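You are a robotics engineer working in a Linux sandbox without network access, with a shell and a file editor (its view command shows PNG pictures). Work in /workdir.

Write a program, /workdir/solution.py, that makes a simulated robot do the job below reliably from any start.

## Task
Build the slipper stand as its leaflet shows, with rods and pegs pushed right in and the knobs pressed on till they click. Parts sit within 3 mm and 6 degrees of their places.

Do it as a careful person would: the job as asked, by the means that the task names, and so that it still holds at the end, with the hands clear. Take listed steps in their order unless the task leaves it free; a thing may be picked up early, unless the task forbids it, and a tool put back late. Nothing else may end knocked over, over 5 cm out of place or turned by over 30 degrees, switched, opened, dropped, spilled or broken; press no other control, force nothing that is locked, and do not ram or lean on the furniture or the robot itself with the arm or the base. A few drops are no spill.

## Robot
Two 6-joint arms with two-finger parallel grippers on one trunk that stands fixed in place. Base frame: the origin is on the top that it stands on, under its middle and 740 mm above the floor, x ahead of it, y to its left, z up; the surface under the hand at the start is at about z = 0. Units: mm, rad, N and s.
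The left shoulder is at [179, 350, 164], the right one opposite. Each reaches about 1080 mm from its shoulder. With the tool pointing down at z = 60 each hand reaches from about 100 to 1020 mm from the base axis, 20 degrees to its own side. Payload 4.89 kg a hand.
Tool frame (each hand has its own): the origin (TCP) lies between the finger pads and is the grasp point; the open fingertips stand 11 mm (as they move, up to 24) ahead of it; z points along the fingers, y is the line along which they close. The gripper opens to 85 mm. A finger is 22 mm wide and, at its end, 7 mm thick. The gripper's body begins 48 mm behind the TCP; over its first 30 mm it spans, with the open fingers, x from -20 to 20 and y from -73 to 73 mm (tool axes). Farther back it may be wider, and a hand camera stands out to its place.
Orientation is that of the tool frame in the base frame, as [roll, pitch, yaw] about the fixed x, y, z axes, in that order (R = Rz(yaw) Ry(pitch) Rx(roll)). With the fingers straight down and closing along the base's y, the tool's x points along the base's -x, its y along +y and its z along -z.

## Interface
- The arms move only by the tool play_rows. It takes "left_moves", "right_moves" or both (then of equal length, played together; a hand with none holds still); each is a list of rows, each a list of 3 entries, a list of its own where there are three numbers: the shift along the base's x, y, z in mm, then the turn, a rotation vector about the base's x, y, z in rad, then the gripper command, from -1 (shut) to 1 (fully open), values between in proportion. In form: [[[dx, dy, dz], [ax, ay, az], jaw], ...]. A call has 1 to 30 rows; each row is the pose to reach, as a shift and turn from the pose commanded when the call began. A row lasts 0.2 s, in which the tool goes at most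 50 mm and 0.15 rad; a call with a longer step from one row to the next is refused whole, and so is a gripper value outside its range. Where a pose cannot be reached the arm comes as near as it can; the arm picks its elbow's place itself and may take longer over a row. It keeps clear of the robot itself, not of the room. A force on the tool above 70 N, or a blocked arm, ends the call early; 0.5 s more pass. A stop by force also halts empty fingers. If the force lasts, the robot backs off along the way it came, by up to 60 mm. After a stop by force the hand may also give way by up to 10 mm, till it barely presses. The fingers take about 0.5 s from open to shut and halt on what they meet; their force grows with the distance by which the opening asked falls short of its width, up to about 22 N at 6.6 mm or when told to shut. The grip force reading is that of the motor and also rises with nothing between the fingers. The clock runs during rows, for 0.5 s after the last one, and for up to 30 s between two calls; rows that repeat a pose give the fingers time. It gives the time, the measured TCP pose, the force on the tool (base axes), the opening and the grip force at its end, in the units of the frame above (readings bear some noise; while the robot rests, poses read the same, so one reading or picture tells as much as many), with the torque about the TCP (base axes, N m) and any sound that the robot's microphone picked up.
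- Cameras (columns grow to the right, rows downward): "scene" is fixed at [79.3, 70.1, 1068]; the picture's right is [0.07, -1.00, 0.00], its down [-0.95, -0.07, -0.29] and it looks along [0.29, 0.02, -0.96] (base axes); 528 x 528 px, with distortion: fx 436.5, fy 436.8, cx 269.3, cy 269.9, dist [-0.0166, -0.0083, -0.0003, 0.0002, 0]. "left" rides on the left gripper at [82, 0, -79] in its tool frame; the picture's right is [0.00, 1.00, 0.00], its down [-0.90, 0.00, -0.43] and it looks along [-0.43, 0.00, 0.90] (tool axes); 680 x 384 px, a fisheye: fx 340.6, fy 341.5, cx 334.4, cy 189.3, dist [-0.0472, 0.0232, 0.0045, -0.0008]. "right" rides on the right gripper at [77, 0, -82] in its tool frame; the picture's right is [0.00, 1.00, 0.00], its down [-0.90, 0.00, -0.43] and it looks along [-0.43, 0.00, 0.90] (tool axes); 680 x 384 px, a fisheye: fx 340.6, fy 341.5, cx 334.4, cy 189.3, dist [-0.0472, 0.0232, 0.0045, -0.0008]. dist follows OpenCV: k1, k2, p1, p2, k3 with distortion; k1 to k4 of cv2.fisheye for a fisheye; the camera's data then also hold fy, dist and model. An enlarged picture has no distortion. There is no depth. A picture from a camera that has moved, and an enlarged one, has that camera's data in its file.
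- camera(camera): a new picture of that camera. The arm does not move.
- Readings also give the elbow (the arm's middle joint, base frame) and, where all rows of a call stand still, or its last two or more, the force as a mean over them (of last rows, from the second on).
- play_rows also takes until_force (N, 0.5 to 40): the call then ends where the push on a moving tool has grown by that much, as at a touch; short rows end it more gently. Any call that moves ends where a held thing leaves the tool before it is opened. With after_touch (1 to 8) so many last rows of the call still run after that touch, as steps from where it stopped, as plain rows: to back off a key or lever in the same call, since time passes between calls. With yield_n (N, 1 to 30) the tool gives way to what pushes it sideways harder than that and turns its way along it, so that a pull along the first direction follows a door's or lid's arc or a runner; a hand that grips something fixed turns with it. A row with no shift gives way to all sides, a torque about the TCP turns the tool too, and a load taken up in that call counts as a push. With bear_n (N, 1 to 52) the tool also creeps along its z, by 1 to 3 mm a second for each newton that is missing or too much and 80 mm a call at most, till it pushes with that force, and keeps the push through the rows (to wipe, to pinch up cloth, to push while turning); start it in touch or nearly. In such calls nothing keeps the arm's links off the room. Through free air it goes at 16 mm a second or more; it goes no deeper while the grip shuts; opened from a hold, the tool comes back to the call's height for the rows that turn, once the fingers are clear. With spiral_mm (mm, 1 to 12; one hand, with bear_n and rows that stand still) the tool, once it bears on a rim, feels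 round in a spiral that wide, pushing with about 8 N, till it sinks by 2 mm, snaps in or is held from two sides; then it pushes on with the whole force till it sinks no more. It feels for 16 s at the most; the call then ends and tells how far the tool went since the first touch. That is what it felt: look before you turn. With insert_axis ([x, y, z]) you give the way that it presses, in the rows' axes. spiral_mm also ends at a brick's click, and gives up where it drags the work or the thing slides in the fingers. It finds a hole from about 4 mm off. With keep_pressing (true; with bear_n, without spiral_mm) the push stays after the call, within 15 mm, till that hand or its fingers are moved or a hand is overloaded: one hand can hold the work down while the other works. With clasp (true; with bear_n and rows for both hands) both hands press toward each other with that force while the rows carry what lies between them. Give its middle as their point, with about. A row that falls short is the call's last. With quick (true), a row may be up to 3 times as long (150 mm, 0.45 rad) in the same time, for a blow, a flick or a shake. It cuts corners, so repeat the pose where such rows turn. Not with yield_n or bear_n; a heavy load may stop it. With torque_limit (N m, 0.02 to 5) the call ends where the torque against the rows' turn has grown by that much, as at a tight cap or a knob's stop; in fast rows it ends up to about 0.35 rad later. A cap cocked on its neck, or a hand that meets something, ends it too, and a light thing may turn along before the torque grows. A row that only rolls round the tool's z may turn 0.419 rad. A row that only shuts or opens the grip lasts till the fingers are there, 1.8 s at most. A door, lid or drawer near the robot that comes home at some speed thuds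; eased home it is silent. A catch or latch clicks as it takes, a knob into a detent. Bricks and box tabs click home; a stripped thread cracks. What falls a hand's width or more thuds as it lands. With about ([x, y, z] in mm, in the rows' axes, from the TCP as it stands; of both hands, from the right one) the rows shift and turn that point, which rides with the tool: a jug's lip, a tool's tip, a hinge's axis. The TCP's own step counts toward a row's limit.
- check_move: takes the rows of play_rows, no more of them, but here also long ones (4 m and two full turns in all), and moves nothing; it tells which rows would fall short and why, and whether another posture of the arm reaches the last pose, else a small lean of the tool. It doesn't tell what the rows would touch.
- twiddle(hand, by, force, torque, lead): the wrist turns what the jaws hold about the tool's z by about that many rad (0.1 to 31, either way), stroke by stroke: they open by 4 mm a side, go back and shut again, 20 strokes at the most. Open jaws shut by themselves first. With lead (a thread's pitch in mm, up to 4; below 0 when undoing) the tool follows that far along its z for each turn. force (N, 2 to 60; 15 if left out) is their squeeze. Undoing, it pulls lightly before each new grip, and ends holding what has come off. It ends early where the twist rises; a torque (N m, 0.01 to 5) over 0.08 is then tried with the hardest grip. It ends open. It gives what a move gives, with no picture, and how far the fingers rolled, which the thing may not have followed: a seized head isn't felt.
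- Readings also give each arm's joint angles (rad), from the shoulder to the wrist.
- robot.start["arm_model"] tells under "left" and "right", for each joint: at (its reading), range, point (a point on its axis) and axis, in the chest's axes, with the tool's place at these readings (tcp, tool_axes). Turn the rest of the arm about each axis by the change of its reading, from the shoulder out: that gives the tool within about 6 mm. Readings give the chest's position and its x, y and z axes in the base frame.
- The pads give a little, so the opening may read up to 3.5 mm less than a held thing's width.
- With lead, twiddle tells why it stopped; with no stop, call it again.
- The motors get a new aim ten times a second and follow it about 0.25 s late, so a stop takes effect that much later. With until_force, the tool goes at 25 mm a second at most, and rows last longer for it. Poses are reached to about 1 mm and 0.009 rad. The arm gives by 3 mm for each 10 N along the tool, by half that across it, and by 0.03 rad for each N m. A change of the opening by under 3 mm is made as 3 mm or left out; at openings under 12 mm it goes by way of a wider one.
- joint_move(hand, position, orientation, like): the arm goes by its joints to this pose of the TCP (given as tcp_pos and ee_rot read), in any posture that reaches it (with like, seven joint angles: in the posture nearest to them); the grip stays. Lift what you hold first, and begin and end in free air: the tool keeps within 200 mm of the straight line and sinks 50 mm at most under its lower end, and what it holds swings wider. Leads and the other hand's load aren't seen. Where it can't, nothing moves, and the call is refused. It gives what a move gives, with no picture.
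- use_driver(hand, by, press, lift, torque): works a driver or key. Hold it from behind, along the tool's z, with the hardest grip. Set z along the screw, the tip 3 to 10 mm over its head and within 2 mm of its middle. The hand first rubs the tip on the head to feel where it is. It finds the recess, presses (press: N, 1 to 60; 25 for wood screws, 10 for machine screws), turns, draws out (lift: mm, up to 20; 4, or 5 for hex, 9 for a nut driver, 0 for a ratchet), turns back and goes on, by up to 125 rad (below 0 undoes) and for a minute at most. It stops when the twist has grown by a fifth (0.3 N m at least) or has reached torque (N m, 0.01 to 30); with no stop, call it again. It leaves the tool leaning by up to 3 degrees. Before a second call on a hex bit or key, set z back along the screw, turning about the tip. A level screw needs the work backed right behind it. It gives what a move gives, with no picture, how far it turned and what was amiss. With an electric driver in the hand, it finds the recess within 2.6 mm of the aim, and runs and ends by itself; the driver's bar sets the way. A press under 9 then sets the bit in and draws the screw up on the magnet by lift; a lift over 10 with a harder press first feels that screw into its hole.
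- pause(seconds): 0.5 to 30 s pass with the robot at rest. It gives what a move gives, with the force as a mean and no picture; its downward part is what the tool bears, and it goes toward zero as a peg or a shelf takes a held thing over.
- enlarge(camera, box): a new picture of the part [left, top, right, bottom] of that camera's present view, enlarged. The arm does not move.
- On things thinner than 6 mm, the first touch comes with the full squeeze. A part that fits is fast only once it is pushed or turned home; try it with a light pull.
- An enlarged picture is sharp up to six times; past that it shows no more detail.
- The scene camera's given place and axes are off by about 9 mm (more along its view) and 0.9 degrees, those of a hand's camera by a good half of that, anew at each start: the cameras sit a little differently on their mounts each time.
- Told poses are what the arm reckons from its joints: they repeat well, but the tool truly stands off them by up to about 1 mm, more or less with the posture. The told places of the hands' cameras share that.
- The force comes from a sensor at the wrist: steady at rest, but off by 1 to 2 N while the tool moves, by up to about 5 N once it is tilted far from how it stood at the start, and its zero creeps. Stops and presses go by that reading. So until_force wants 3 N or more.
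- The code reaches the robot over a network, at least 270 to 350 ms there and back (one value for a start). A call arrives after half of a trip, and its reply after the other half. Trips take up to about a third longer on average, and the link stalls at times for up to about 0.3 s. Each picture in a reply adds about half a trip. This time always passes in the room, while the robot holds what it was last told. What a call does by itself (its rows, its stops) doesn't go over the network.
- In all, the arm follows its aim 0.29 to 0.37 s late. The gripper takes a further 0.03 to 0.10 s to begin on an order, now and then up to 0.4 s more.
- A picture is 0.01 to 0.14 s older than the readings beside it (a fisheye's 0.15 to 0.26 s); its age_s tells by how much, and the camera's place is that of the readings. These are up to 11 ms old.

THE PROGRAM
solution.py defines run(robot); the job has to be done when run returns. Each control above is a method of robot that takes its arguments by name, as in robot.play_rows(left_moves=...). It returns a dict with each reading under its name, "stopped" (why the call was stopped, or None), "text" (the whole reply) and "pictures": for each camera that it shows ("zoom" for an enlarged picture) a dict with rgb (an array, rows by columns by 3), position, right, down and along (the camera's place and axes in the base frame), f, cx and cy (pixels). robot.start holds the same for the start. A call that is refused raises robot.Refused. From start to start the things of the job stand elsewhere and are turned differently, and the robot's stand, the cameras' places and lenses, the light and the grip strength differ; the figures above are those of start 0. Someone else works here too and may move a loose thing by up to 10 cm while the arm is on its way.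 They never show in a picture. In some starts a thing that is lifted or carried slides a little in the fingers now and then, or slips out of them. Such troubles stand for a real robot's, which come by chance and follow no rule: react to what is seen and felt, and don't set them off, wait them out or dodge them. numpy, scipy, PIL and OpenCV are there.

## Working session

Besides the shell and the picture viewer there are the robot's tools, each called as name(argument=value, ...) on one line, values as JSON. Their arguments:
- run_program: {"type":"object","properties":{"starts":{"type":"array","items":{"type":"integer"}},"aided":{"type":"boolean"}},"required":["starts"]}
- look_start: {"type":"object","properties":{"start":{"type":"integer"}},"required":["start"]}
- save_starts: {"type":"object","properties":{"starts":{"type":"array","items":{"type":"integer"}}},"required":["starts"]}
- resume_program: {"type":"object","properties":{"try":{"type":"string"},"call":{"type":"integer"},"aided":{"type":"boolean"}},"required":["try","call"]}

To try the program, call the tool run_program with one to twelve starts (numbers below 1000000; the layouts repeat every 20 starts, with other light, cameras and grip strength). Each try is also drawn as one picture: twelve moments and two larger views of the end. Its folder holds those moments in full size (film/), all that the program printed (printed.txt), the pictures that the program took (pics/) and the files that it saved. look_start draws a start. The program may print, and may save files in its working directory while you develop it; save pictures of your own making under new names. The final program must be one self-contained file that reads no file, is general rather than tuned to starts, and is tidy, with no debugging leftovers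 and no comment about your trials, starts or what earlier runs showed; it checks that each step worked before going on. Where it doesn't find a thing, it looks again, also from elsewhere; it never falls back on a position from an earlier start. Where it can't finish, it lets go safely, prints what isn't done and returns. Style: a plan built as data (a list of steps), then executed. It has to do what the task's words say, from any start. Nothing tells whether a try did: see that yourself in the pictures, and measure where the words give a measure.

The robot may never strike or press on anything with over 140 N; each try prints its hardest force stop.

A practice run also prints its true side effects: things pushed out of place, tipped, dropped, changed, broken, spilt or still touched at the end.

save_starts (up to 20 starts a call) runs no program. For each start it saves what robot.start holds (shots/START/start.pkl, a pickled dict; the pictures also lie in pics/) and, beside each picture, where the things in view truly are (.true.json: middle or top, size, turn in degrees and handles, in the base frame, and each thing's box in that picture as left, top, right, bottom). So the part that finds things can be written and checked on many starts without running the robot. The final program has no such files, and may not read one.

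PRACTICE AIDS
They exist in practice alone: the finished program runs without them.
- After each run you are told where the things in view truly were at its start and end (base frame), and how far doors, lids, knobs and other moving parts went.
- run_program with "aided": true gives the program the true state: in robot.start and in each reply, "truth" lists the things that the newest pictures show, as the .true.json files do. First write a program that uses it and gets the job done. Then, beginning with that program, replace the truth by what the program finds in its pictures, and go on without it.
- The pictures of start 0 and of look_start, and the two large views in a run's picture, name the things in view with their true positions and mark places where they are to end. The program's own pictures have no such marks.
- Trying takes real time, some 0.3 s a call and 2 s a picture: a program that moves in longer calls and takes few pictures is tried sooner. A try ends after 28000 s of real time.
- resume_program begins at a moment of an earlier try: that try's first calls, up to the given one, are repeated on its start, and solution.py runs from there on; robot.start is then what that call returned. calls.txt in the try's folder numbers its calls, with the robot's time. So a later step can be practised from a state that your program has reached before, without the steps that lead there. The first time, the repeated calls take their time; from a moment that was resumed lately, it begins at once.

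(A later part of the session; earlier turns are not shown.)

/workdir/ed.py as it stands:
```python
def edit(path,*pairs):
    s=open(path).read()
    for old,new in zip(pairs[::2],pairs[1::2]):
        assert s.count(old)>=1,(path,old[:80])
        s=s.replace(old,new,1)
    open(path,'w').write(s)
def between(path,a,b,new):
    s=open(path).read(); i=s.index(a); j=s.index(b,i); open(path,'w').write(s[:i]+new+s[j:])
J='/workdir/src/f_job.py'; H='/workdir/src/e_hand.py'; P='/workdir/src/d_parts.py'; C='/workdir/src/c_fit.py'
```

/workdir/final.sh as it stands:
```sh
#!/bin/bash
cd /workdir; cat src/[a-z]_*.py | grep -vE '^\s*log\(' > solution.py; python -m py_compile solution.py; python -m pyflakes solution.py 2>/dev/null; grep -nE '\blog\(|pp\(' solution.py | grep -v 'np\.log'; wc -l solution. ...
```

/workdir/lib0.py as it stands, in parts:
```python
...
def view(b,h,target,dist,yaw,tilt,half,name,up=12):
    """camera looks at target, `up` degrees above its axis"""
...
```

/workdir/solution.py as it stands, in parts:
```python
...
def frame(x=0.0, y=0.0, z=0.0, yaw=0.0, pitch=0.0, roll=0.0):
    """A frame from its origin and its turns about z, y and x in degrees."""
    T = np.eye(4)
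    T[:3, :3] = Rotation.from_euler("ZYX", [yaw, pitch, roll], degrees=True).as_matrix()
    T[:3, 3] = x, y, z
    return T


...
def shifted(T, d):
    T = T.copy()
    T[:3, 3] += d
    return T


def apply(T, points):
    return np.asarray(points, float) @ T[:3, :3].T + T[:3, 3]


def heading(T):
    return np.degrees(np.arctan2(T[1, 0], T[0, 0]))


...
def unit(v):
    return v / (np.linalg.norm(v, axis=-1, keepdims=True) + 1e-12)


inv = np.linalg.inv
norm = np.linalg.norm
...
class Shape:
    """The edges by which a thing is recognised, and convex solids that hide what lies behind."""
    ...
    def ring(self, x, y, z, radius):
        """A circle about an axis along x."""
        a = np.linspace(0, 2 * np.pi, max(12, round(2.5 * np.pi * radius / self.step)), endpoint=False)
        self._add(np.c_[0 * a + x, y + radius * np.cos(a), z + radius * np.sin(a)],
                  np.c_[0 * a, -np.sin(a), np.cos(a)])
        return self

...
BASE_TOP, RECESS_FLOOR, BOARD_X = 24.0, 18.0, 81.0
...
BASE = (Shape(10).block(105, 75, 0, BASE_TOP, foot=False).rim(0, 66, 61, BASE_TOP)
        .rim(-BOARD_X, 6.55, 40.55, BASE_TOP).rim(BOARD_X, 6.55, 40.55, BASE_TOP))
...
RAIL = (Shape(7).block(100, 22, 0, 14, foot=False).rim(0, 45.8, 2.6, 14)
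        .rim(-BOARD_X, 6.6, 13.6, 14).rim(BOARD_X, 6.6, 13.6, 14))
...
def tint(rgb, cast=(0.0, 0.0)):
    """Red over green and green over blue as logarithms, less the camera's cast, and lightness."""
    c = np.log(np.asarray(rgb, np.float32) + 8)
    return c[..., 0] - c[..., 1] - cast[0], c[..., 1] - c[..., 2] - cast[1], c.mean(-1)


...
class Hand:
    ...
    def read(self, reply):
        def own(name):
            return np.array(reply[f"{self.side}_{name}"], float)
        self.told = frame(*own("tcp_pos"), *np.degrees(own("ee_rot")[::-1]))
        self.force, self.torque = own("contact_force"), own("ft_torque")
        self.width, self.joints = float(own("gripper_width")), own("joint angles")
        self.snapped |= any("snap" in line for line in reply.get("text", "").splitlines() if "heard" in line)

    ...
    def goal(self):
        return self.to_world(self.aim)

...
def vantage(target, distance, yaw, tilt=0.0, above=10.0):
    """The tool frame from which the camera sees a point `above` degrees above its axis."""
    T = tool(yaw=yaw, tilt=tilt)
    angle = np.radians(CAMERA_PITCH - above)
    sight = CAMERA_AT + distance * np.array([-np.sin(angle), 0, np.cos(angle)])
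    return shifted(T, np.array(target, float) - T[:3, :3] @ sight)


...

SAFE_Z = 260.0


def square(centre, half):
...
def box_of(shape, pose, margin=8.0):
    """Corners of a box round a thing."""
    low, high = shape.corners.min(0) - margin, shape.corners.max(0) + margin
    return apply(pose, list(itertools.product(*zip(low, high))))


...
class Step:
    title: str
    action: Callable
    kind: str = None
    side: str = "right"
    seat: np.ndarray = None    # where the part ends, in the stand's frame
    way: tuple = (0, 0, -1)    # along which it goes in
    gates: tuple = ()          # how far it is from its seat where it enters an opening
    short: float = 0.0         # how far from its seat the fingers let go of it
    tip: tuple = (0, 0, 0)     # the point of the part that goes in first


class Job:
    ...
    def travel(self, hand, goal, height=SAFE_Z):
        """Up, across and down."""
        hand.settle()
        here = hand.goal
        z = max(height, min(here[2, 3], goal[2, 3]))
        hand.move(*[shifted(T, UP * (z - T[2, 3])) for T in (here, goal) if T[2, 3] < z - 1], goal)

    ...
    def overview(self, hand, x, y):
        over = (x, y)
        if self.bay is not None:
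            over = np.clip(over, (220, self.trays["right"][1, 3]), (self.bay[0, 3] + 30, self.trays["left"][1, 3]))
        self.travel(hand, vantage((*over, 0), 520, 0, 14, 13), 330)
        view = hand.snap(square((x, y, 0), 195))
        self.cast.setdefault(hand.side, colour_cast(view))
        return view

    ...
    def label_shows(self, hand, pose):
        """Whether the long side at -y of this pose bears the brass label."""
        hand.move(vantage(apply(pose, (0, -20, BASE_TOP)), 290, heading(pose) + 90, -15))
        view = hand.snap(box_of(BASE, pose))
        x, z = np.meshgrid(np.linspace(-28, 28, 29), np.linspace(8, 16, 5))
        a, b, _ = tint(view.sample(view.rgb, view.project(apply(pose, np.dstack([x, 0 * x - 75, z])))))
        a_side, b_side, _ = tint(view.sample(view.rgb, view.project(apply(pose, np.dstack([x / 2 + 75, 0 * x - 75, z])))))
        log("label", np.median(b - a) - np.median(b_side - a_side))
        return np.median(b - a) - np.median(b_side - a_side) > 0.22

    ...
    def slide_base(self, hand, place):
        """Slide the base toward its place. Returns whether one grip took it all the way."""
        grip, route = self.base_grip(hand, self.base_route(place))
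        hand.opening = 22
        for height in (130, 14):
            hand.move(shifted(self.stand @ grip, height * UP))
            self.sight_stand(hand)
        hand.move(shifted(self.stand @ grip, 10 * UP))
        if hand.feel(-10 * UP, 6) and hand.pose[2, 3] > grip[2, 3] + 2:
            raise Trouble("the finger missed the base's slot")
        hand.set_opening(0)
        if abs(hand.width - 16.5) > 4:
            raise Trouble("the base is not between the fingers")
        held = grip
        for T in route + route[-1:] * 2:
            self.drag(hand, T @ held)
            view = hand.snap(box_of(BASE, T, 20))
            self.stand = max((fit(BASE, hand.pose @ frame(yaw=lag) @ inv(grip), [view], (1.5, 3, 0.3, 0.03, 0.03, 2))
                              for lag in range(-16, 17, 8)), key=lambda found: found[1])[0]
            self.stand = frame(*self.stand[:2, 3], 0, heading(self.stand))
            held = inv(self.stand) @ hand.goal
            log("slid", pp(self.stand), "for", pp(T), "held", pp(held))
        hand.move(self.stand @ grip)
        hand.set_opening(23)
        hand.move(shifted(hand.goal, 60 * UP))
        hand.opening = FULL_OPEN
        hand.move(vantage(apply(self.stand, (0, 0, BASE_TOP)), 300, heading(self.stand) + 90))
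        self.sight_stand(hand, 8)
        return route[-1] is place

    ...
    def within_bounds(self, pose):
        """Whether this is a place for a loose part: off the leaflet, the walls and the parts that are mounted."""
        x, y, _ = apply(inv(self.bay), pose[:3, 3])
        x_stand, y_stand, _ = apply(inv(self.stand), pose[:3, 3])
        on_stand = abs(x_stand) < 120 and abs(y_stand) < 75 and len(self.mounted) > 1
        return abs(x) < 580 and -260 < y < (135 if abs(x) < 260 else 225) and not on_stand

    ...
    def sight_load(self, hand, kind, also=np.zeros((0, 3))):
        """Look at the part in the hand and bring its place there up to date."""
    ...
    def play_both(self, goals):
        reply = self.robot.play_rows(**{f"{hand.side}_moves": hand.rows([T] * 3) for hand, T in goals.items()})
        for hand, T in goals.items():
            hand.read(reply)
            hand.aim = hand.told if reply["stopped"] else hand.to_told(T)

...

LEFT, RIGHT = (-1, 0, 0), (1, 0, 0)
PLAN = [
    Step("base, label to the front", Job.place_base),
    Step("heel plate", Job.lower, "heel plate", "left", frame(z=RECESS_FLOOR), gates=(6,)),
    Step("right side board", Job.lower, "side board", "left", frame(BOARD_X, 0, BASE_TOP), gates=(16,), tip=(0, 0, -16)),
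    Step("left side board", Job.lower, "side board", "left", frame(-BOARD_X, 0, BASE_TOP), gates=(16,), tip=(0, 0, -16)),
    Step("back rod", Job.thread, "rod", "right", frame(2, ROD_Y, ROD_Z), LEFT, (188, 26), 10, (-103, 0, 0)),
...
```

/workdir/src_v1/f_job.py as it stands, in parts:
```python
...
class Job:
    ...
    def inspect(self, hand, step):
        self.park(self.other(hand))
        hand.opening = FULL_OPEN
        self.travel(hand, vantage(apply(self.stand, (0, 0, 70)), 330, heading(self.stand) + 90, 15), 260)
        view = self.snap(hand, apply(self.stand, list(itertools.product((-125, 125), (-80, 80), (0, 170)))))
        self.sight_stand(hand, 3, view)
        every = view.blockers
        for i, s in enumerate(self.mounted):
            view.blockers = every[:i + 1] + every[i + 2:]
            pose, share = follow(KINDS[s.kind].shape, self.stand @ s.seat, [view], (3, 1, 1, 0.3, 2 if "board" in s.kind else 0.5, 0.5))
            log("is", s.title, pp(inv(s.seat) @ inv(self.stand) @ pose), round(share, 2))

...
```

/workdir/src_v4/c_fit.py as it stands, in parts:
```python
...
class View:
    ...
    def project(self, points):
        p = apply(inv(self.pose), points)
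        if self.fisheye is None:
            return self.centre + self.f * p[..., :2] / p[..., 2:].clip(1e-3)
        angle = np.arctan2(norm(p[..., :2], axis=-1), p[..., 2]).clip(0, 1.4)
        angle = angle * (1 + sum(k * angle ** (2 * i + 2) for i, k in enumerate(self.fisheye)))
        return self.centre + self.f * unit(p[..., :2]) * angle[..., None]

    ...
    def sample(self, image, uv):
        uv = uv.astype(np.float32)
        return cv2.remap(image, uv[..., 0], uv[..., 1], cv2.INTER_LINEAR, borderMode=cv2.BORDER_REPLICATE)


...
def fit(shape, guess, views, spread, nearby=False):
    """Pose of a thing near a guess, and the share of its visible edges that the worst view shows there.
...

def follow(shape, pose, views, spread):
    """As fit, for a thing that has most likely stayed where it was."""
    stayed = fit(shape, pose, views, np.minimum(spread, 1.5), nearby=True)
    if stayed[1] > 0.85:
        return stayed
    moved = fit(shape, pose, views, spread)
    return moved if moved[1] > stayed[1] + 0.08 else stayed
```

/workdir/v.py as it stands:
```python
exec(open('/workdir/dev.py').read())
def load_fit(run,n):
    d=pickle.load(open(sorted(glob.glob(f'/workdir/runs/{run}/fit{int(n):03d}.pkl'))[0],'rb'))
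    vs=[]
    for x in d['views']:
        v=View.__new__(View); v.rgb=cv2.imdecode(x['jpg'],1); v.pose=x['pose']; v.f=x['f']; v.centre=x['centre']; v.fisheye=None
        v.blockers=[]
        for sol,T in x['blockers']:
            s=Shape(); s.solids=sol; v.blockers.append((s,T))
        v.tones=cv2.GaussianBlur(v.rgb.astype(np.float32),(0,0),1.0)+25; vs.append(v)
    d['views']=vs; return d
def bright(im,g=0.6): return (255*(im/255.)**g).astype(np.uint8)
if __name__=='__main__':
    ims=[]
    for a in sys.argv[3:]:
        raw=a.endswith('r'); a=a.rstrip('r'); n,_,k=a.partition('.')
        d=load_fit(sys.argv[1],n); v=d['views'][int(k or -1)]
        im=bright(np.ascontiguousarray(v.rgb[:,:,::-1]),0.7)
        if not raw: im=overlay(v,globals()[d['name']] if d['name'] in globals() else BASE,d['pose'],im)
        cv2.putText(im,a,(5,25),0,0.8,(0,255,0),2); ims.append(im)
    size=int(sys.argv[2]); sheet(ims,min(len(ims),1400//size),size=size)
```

```bash
cd /workdir && python v.py 040_start16 460 100.0r 100.1r 103.0r 106.0 106.1 115.1r && cp /tmp/m.png /tmp/m1.png; python v.py 040_start19 460 97.0r 97.1r 100.0r 100.1 106.0r 106.1r; grep -n "found\|fit0[5-9]" runs/040_start16/printed.txt | sed -n 1,200p | cut -c1-170 | tail -50
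```

```text
99:   fit057 BASE (251.1 115.2 -1.5|y-105.6 p0.2 r0.6) 0.18
102:   fit058 BASE (305.0 120.2 -0.1|y-86.8 p-0.1 r0.4) 1.00
103:   fit059 BASE (290.6 119.0 -0.3|y-87.6 p-0.1 r0.4) 0.52
104:   fit060 BASE (273.1 120.6 -1.4|y-108.3 p0.1 r0.5) 0.19
105:   fit061 BASE (265.3 123.0 -1.5|y-111.8 p0.1 r0.4) 0.17
106:   fit062 BASE (252.7 131.4 -1.9|y-122.3 p0.2 r0.4) 0.17
109:   fit063 BASE (340.7 125.6 -1.3|y-90.0 p-0.2 r0.2) 0.36
110:   fit064 BASE (322.3 123.3 -0.3|y-102.1 p-0.2 r0.3) 0.89
111:   fit065 BASE (322.3 123.5 -0.2|y-102.2 p-0.2 r0.3) 0.91
112:   fit066 BASE (308.5 126.5 -0.3|y-102.5 p-0.2 r0.3) 0.69
113:   fit067 BASE (295.5 130.2 -1.4|y-121.1 p-0.1 r0.3) 0.11
116:   fit068 BASE (364.0 127.1 -0.9|y-70.4 p-0.4 r-0.1) 0.36
117:   fit069 BASE (356.2 124.2 -0.8|y-82.1 p-0.4 r0.0) 0.38
118:   fit070 BASE (328.6 124.5 -0.4|y-98.5 p-0.4 r0.2) 0.98
119:   fit071 BASE (328.6 124.5 -0.4|y-98.6 p-0.4 r0.2) 1.00
120:   fit072 BASE (314.5 126.7 -0.5|y-98.9 p-0.4 r0.2) 0.62
123:   fit073 BASE (387.4 134.7 -1.5|y-60.1 p0.2 r0.1) 0.35
124:   fit074 BASE (377.3 129.5 -1.7|y-73.8 p0.2 r0.1) 0.38
125:   fit075 BASE (363.2 124.4 -1.7|y-77.1 p0.2 r0.1) 0.41
126:   fit076 BASE (345.1 126.5 -1.8|y-97.2 p0.2 r0.0) 0.37
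127:   fit077 BASE (329.9 122.4 -1.0|y-98.3 p0.2 r-0.0) 0.67
133:   fit078 BASE~ (330.5 122.0 -0.1|y-98.4 p-0.0 r-0.0) 0.55
134:   fit079 BASE (330.9 123.6 -0.3|y-98.4 p-0.0 r-0.0) 0.96
140:   fit080 BASE (334.9 114.5 -3.4|y-98.4 p0.3 r0.1) 0.97
141:   fit081 BASE (334.9 114.5 -3.6|y-98.4 p0.2 r0.1) 0.93
143:   fit082 BASE (334.8 114.8 -3.6|y-98.4 p0.2 r-0.1) 0.97
144:   fit083 BASE (334.8 114.8 -3.7|y-98.4 p0.1 r-0.0) 0.97
146:   fit084 BASE (338.8 125.2 -3.4|y-98.4 p0.0 r-0.1) 0.98
147:   fit085 BASE (338.8 125.2 -3.5|y-98.4 p0.1 r-0.0) 0.98
149:   fit086 BASE (329.0 130.4 -3.2|y-98.4 p0.1 r-0.1) 1.00
150:   fit087 BASE (329.0 130.4 -3.3|y-98.4 p0.1 r-0.0) 1.00
152:   fit088 BASE (329.3 129.6 -3.1|y-98.4 p0.0 r0.2) 0.93
153:   fit089 BASE (329.1 130.2 -3.9|y-98.3 p-0.2 r-0.2) 0.88
157:found sign [(0.88, '(430.0 -134.5 6.0|y91.7 p0.0 r0.0)'), (0.65, '(460.0 -47.5 6.0|y94.7 p0.0 r0.0)'), (0.63, '(509.5 -80.5 6.0|y15.3 p0.0 r0.0)'), (0.31, '(223.0 -17
160:   fit090 SIGN (430.4 -135.6 4.7|y-87.7 p-0.0 r0.0) 0.69
161:   fit091 SIGN~ (430.4 -135.6 4.6|y-87.7 p-0.1 r0.1) 0.71
162:   fit092 SIGN~ (430.3 -135.5 4.7|y-87.7 p-0.0 r-0.0) 0.69
165:   fit093 SIGN (429.5 -135.1 4.7|y-87.5 p0.1 r-0.0) 0.94
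168:   fit094 SIGN (429.4 -135.2 4.7|y-87.6 p0.2 r-0.0) 0.92
177:found sign [(0.85, '(425.5 -136.0 6.0|y91.7 p0.0 r0.0)'), (0.66, '(461.5 -49.0 6.0|y91.7 p0.0 r0.0)'), (0.63, '(508.0 -80.5 6.0|y15.3 p0.0 r0.0)'), (0.31, '(224.5 -18
180:   fit095 SIGN (425.1 -136.1 5.9|y-87.6 p0.0 r-0.2) 0.60
181:   fit096 SIGN~ (425.1 -136.1 5.9|y-87.6 p-0.0 r-0.2) 0.87
182:   fit097 SIGN~ (425.0 -136.1 5.9|y-87.5 p0.0 r-0.2) 0.52
185:   fit098 SIGN (424.6 -136.5 5.9|y-87.4 p-0.1 r-0.1) 0.87
188:   fit099 SIGN (424.2 -136.7 5.9|y-87.5 p-0.0 r-0.3) 0.80
197:found sign [(0.73, '(427.0 -137.5 6.0|y91.7 p0.0 r0.0)'), (0.68, '(449.5 -137.5 6.0|y94.7 p0.0 r0.0)'), (0.63, '(460.0 -46.0 6.0|y94.7 p0.0 r0.0)'), (0.61, '(508.0 -8
214:found sign [(0.72, '(427.0 -137.5 6.0|y91.7 p0.0 r0.0)'), (0.68, '(449.5 -137.5 6.0|y94.7 p0.0 r0.0)'), (0.62, '(460.0 -44.5 6.0|y91.7 p0.0 r0.0)'), (0.59, '(509.5 -8
231:found sign []
233:found sign [(0.72, '(427.3 -138.7 6.0|y91.7 p0.0 r0.0)'), (0.67, '(451.3 -138.7 6.0|y91.7 p0.0 r0.0)'), (0.6, '(505.3 -81.7 6.0|y18.3 p0.0 r0.0)'), (0.31, '(583.3 -12
245:found sign []
```

View /tmp/m1.png

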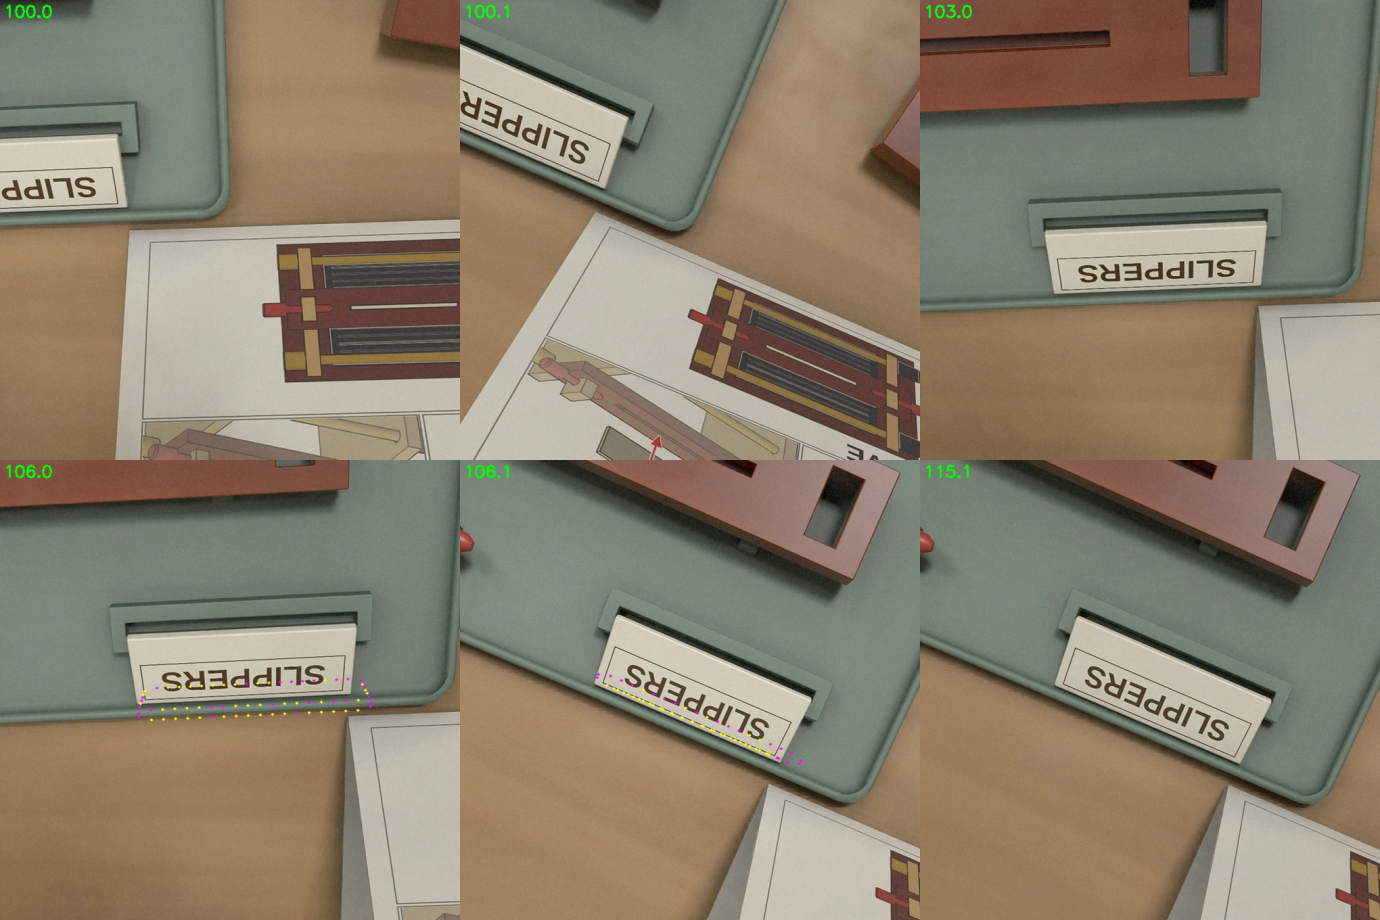

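```bash
cd /workdir && cp -r src src_v5 && python - <<'E'
from ed import *
edit(J,'''        self.travel(hand, vantage((*over, 0), 520, 0, 14, 13), 330)
''','''        goal = vantage((*over, 0), 520, 0, 14, 13)
        away = goal[:2, 3] - hand.axis
        self.travel(hand, shifted(goal, np.r_[unit(away) * min(0, HIGH_REACH - norm(away)), 0]), 330)
''','''SAFE_Z = 260.0
''','''SAFE_Z = 260.0
HIGH_REACH = 690.0    # how far from its own axis an arm holds the camera high over the table
''')
E
./final.sh; awk 'length>120{print FILENAME":"FNR": "length}' solution.py | wc -l;  awk 'length>120{print FNR": "$0}' solution.py
python - <<'E'
import ast
t=ast.parse(open('/workdir/solution.py').read())
for f in ast.walk(t):
    if isinstance(f,ast.FunctionDef):
        st={n.id for n in ast.walk(f) if isinstance(n,ast.Name) and isinstance(n.ctx,ast.Store)}
        ld={n.id for n in ast.walk(f) if isinstance(n,ast.Name) and isinstance(n.ctx,ast.Load)}
        u=st-ld-{'_'}
        a={x.arg for x in f.args.args}-ld-{'self'}
        if u or a: print(f.name,u,a)
src=open('/workdir/solution.py').read()
import re
names=[n.name for n in ast.walk(t) if isinstance(n,(ast.FunctionDef,ast.ClassDef))]+[x.id for n in t.body if isinstance(n,ast.Assign) for tt in n.targets for x in ast.walk(tt) if isinstance(x,ast.Name)]
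print([n for n in names if len(re.findall(r'\b'+n+r'\b',src))<2])
E
```

```text
1534 solution.py
18
442:     points = apply(pose, [(x, y, kind.level - kind.rest) for x in np.linspace(x0, x1, 11)[2:-2] for y in (-half / 2, 0, half / 2)])
620:         """The tool's frame that has the held part at this pose. A part that rolls is turned till the fingers are upright."""
815:             pose, share = max((fit(BASE, shifted(rough, unit(rough[:3, 3] - view.eye) * far), [view], (2, 2, 4, 0.6, 0.6, 1))
842:         a_side, b_side, _ = tint(view.sample(view.rgb, view.project(apply(pose, np.dstack([x / 2 + 75, 0 * x - 75, z])))))
859:         pose, _ = max((fit(BASE, T, [view], (4, 4, 0.3, 0.03, 0.03, 3)) for T in found + [self.stand]), key=lambda f: f[1])
878:             return np.minimum(gaps[4:], 25).min() + 0.1 * np.minimum(gaps, 25).mean() - 0.01 * norm(pivot - place[:2, 3])
881:         return [frame(*pivot, 0, heading(self.stand) + k * turn) for k in np.linspace(0, 1, int(abs(turn) / 20) + 2)] + [place]
909:         """A pinch on the wall between a slot and the base's end, and as much of the route as the arm follows with it."""
961:         """Of these holds, one that the arm reaches, with its most upright frame; or None. What has failed comes last."""
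1010:             found = [(s < found[0][0] - 0.15, hand.sign * T[1, 3], T) for s, T in found if s > 0.45 and self.within_bounds(T)]
1074:         middle, round_it = (np.median(view.sample(view.tones, view.project(apply(face, Shape().ring(-12.5, 0, 0, r).points[None]))))
1079:         """Move a round part to where the fingers get well round it: a knob to its tray's floor, others before the stand."""
1114:             pose, share = max((fit(kind.shape, hand.pose @ frame(pitch=turn) @ hand.load, [view], (5, 0.5, 5, 0.3, 3, 0.5))
1169:             rail, share = follow(RAIL, rail, [self.sight_load(hand, kind, box_of(RAIL, rail))], (2, 1, 0.3, 0.1, 0.1, 0.5))
1284:             self.play_both({self.left: shifted(self.left.goal, 1.2 * way), self.right: shifted(self.right.goal, back * way)})
1311:         every, view.blockers = view.blockers, [(shape, T) for shape, T in view.blockers if not np.allclose(T, seat, atol=8)]
1511:     Step("right side board", Job.lower, "side board", "left", frame(BOARD_X, 0, BASE_TOP), gates=(16,), tip=(0, 0, -16)),
1512:     Step("left side board", Job.lower, "side board", "left", frame(-BOARD_X, 0, BASE_TOP), gates=(16,), tip=(0, 0, -16)),
red set() {'light'}
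bright_red set() {'light'}
brass set() {'light'}
wood set() {'light'}
green set() {'b', 'light'}
place_base set() {'step'}
push_pegs set() {'step'}
[]
```

```bash
cd /workdir && python - <<'E'
from ed import *
edit(P,'''    points = apply(pose, [(x, y, kind.level - kind.rest) for x in np.linspace(x0, x1, 11)[2:-2] for y in (-half / 2, 0, half / 2)])
''','''    points = apply(pose, [(x, y, kind.level - kind.rest)
                          for x in np.linspace(x0, x1, 11)[2:-2] for y in (-half / 2, 0, half / 2)])
''')
edit(H,'''"""The tool's frame that has the held part at this pose. A part that rolls is turned till the fingers are upright."""''',
'''"""The tool's frame that has the held part at this pose; a part that rolls, with the fingers upright."""''')
edit(J,'''            pose, share = max((fit(BASE, shifted(rough, unit(rough[:3, 3] - view.eye) * far), [view], (2, 2, 4, 0.6, 0.6, 1))
                               for far in (-7, 7)), key=lambda found: found[1])
''','''            guesses = [shifted(rough, unit(rough[:3, 3] - view.eye) * far) for far in (-7, 7)]
            pose, share = best_fit(BASE, guesses, [view], (2, 2, 4, 0.6, 0.6, 1))
''','''        a, b, _ = tint(view.sample(view.rgb, view.project(apply(pose, np.dstack([x, 0 * x - 75, z])))))
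        a_side, b_side, _ = tint(view.sample(view.rgb, view.project(apply(pose, np.dstack([x / 2 + 75, 0 * x - 75, z])))))
''','''        (a, b, _), (a_side, b_side, _) = (
            tint(view.sample(view.rgb, view.project(apply(pose, np.dstack([along, 0 * x - 75, z])))))
            for along in (x, x / 2 + 75))
''','''        pose, _ = max((fit(BASE, T, [view], (4, 4, 0.3, 0.03, 0.03, 3)) for T in found + [self.stand]), key=lambda f: f[1])
''','''        pose, _ = best_fit(BASE, found + [self.stand], [view], (4, 4, 0.3, 0.03, 0.03, 3))
''','''            return np.minimum(gaps[4:], 25).min() + 0.1 * np.minimum(gaps, 25).mean() - 0.01 * norm(pivot - place[:2, 3])
''','''            gaps = np.minimum(gaps, 25)
            return gaps[4:].min() + 0.1 * gaps.mean() - 0.01 * norm(pivot - place[:2, 3])
''','''        return [frame(*pivot, 0, heading(self.stand) + k * turn) for k in np.linspace(0, 1, int(abs(turn) / 20) + 2)] + [place]
''','''        shares = np.linspace(0, 1, int(abs(turn) / 20) + 2)
        return [frame(*pivot, 0, heading(self.stand) + k * turn) for k in shares] + [place]
''','''"""A pinch on the wall between a slot and the base's end, and as much of the route as the arm follows with it."""''',
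'''"""A pinch on the wall between a slot and the base's end, and as much of the route as the arm then follows."""''',
'''"""Of these holds, one that the arm reaches, with its most upright frame; or None. What has failed comes last."""''',
'''"""A hold that the arm reaches, with its most upright frame; or None. What has failed comes last."""''',
'''            found = [(s < found[0][0] - 0.15, hand.sign * T[1, 3], T) for s, T in found if s > 0.45 and self.within_bounds(T)]
''','''            found = [(score < found[0][0] - 0.15, hand.sign * T[1, 3], T)
                     for score, T in found if score > 0.45 and self.within_bounds(T)]
''','''        middle, round_it = (np.median(view.sample(view.tones, view.project(apply(face, Shape().ring(-12.5, 0, 0, r).points[None]))))
                            for r in (2.5, 6.7))
''','''        rings = [apply(face, Shape().ring(-12.5, 0, 0, radius).points[None]) for radius in (2.5, 6.7)]
        middle, round_it = (np.median(view.sample(view.tones, view.project(ring))) for ring in rings)
''','''"""Move a round part to where the fingers get well round it: a knob to its tray's floor, others before the stand."""''',
'''"""Lay a round part where the fingers get well round it: a knob on its tray's floor, others before the stand."""''',
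'''            pose, share = max((fit(kind.shape, hand.pose @ frame(pitch=turn) @ hand.load, [view], (5, 0.5, 5, 0.3, 3, 0.5))
                               for turn in range(-18, 19, 6)), key=lambda found: found[1])
''','''            guesses = [hand.pose @ frame(pitch=turn) @ hand.load for turn in range(-18, 19, 6)]
            pose, share = best_fit(kind.shape, guesses, [view], (5, 0.5, 5, 0.3, 3, 0.5))
''','''            rail, share = follow(RAIL, rail, [self.sight_load(hand, kind, box_of(RAIL, rail))], (2, 1, 0.3, 0.1, 0.1, 0.5))
''','''            view = self.sight_load(hand, kind, box_of(RAIL, rail))
            rail, share = follow(RAIL, rail, [view], (2, 1, 0.3, 0.1, 0.1, 0.5))
''','''            self.play_both({self.left: shifted(self.left.goal, 1.2 * way), self.right: shifted(self.right.goal, back * way)})
''','''            self.play_both({self.left: shifted(self.left.goal, 1.2 * way),
                            self.right: shifted(self.right.goal, back * way)})
''','''        every, view.blockers = view.blockers, [(shape, T) for shape, T in view.blockers if not np.allclose(T, seat, atol=8)]
''','''        every = view.blockers
        view.blockers = [(shape, T) for shape, T in every if not np.allclose(T, seat, atol=8)]
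''','''frame(BOARD_X, 0, BASE_TOP), gates=(16,), tip=(0, 0, -16)),''','''frame(BOARD_X, 0, BASE_TOP), DOWN, (16,), 0, (0, 0, -16)),''',
'''frame(-BOARD_X, 0, BASE_TOP), gates=(16,), tip=(0, 0, -16)),''','''frame(-BOARD_X, 0, BASE_TOP), DOWN, (16,), 0, (0, 0, -16)),''',
'''LEFT, RIGHT = (-1, 0, 0), (1, 0, 0)
PLAN''','''PLAN''',
'''SAFE_Z = 260.0
''','''LEFT, RIGHT, DOWN = (-1, 0, 0), (1, 0, 0), (0, 0, -1)
SAFE_Z = 260.0
''','''way: tuple = (0, 0, -1)    # along''','''way: tuple = DOWN          # along''',
'''            self.stand = max((fit(BASE, hand.pose @ frame(yaw=lag) @ inv(grip), [view], (1.5, 3, 0.3, 0.03, 0.03, 2))
                              for lag in range(-16, 17, 8)), key=lambda found: found[1])[0]
            self.stand = frame(*self.stand[:2, 3], 0, heading(self.stand))
''','''            guesses = [hand.pose @ frame(yaw=lag) @ inv(grip) for lag in range(-16, 17, 8)]
            pose, _ = best_fit(BASE, guesses, [view], (1.5, 3, 0.3, 0.03, 0.03, 2))
            self.stand = frame(*pose[:2, 3], 0, heading(pose))
''')
edit('src/c_fit.py','''def follow(shape, pose, views, spread):''','''def best_fit(shape, guesses, views, spread):
    """As fit, from the best of several guesses."""
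    return max((fit(shape, guess, views, spread) for guess in guesses), key=lambda found: found[1])


def follow(shape, pose, views, spread):''')
E
./final.sh; awk 'length>120{print FNR": "$0}' solution.py; grep -nP '^\n{3,}' solution.py; cat -s solution.py | wc -l; python - <<'E'
import re
s=open('/workdir/solution.py').read()
print([s[:m.start()].count('\n') for m in re.finditer(r'\n{4,}',s)])
for m in re.finditer(r'\n+# -{64}',s): print(repr(m.group()[:6]))
E
```

```text
1547 solution.py
1493
[]
'\n\n# --'
'\n\n# --'
'\n\n\n# -'
'\n\n\n# -'
'\n\n\n# -'
'\n\n\n# -'
```

```bash
cd /workdir && tail -c 200 src/a_geom.py | cat -A | tail -4; head -3 src/b_shape.py; sed -n 1,20p solution.py; tail -45 solution.py
```

```text
inv = np.linalg.inv$
norm = np.linalg.norm$
UP = np.array([0.0, 0.0, 1.0])$
$
# ---------------------------------------------------------------- shapes


"""Builds the slipper stand as its leaflet shows.

The hands' cameras find each part by its colour and outline and measure its pose by fitting its edges.
PLAN, at the end, lists the steps. Each one fetches a part, lines it up by sight, puts it in by feel and
checks it; a step that fails is begun again from what the cameras then show.
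"""
import itertools
from dataclasses import dataclass
from typing import Callable

import cv2
import numpy as np
from scipy.optimize import least_squares
from scipy.spatial.transform import Rotation

# ---------------------------------------------------------------- frames (mm, 4x4 matrices)


def frame(x=0.0, y=0.0, z=0.0, yaw=0.0, pitch=0.0, roll=0.0):
    """A frame from its origin and its turns about z, y and x in degrees."""
                hand.set_opening(min(FULL_OPEN, hand.width + 15))
                hand.feel(80 * UP, 15, 6)

    def perform(self, step):
        """Do a step, in a few attempts if need be. Returns whether it was done."""
        for keep in (True, False) * 3:
            try:
                step.action(self, step)
                return True
            except (Trouble, self.robot.Refused) as trouble:
                print(f"{step.title}: {trouble}")
                try:
                    self.recover(step, trouble, keep)
                except (Trouble, self.robot.Refused) as further:
                    print(f"{step.title}: {further}")
        return False


PLAN = [
    Step("base, label to the front", Job.place_base),
    Step("heel plate", Job.lower, "heel plate", "left", frame(z=RECESS_FLOOR), gates=(6,)),
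    Step("right side board", Job.lower, "side board", "left", frame(BOARD_X, 0, BASE_TOP), DOWN, (16,), 0, (0, 0, -16)),
    Step("left side board", Job.lower, "side board", "left", frame(-BOARD_X, 0, BASE_TOP), DOWN, (16,), 0, (0, 0, -16)),
    Step("back rod", Job.thread, "rod", "right", frame(2, ROD_Y, ROD_Z), LEFT, (188, 26), 10, (-103, 0, 0)),
    Step("front rod", Job.thread, "rod", "right", frame(2, -ROD_Y, ROD_Z), LEFT, (188, 26), 10, (-103, 0, 0)),
    Step("back knob", Job.press_on, "knob", "left", frame(-99.5, ROD_Y, KNOB_Z), RIGHT, (16,), 0, (12.5, 0, 0)),
    Step("front knob", Job.press_on, "knob", "left", frame(-99.5, -ROD_Y, KNOB_Z), RIGHT, (16,), 0, (12.5, 0, 0)),
    Step("side boards upright", Job.straighten),
    Step("cross rail", Job.lower, "cross rail", "right", frame(z=RAIL_Z), gates=(33,)),
    Step("right peg", Job.lock, "peg", "right", frame(90, 0, PEG_Z), LEFT, (27,), 16.5, (-30, 0, 0)),
    Step("left peg", Job.lock, "peg", "left", frame(-90, 0, PEG_Z, 180), RIGHT, (27,), 16.5, (-30, 0, 0)),
    Step("pegs right in", Job.push_pegs),
    Step("sign", Job.lower, "sign", "right", frame(z=RAIL_Z + 5), gates=(9,)),
    Step("last check", Job.review),
]


def run(robot):
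    job = Job(robot)
    for number, step in enumerate(PLAN):
        if not job.perform(step):
            job.let_go()
            print("Not done: " + "; ".join(left.title for left in PLAN[number:]))
            return
    print("The slipper stand is built.")
```

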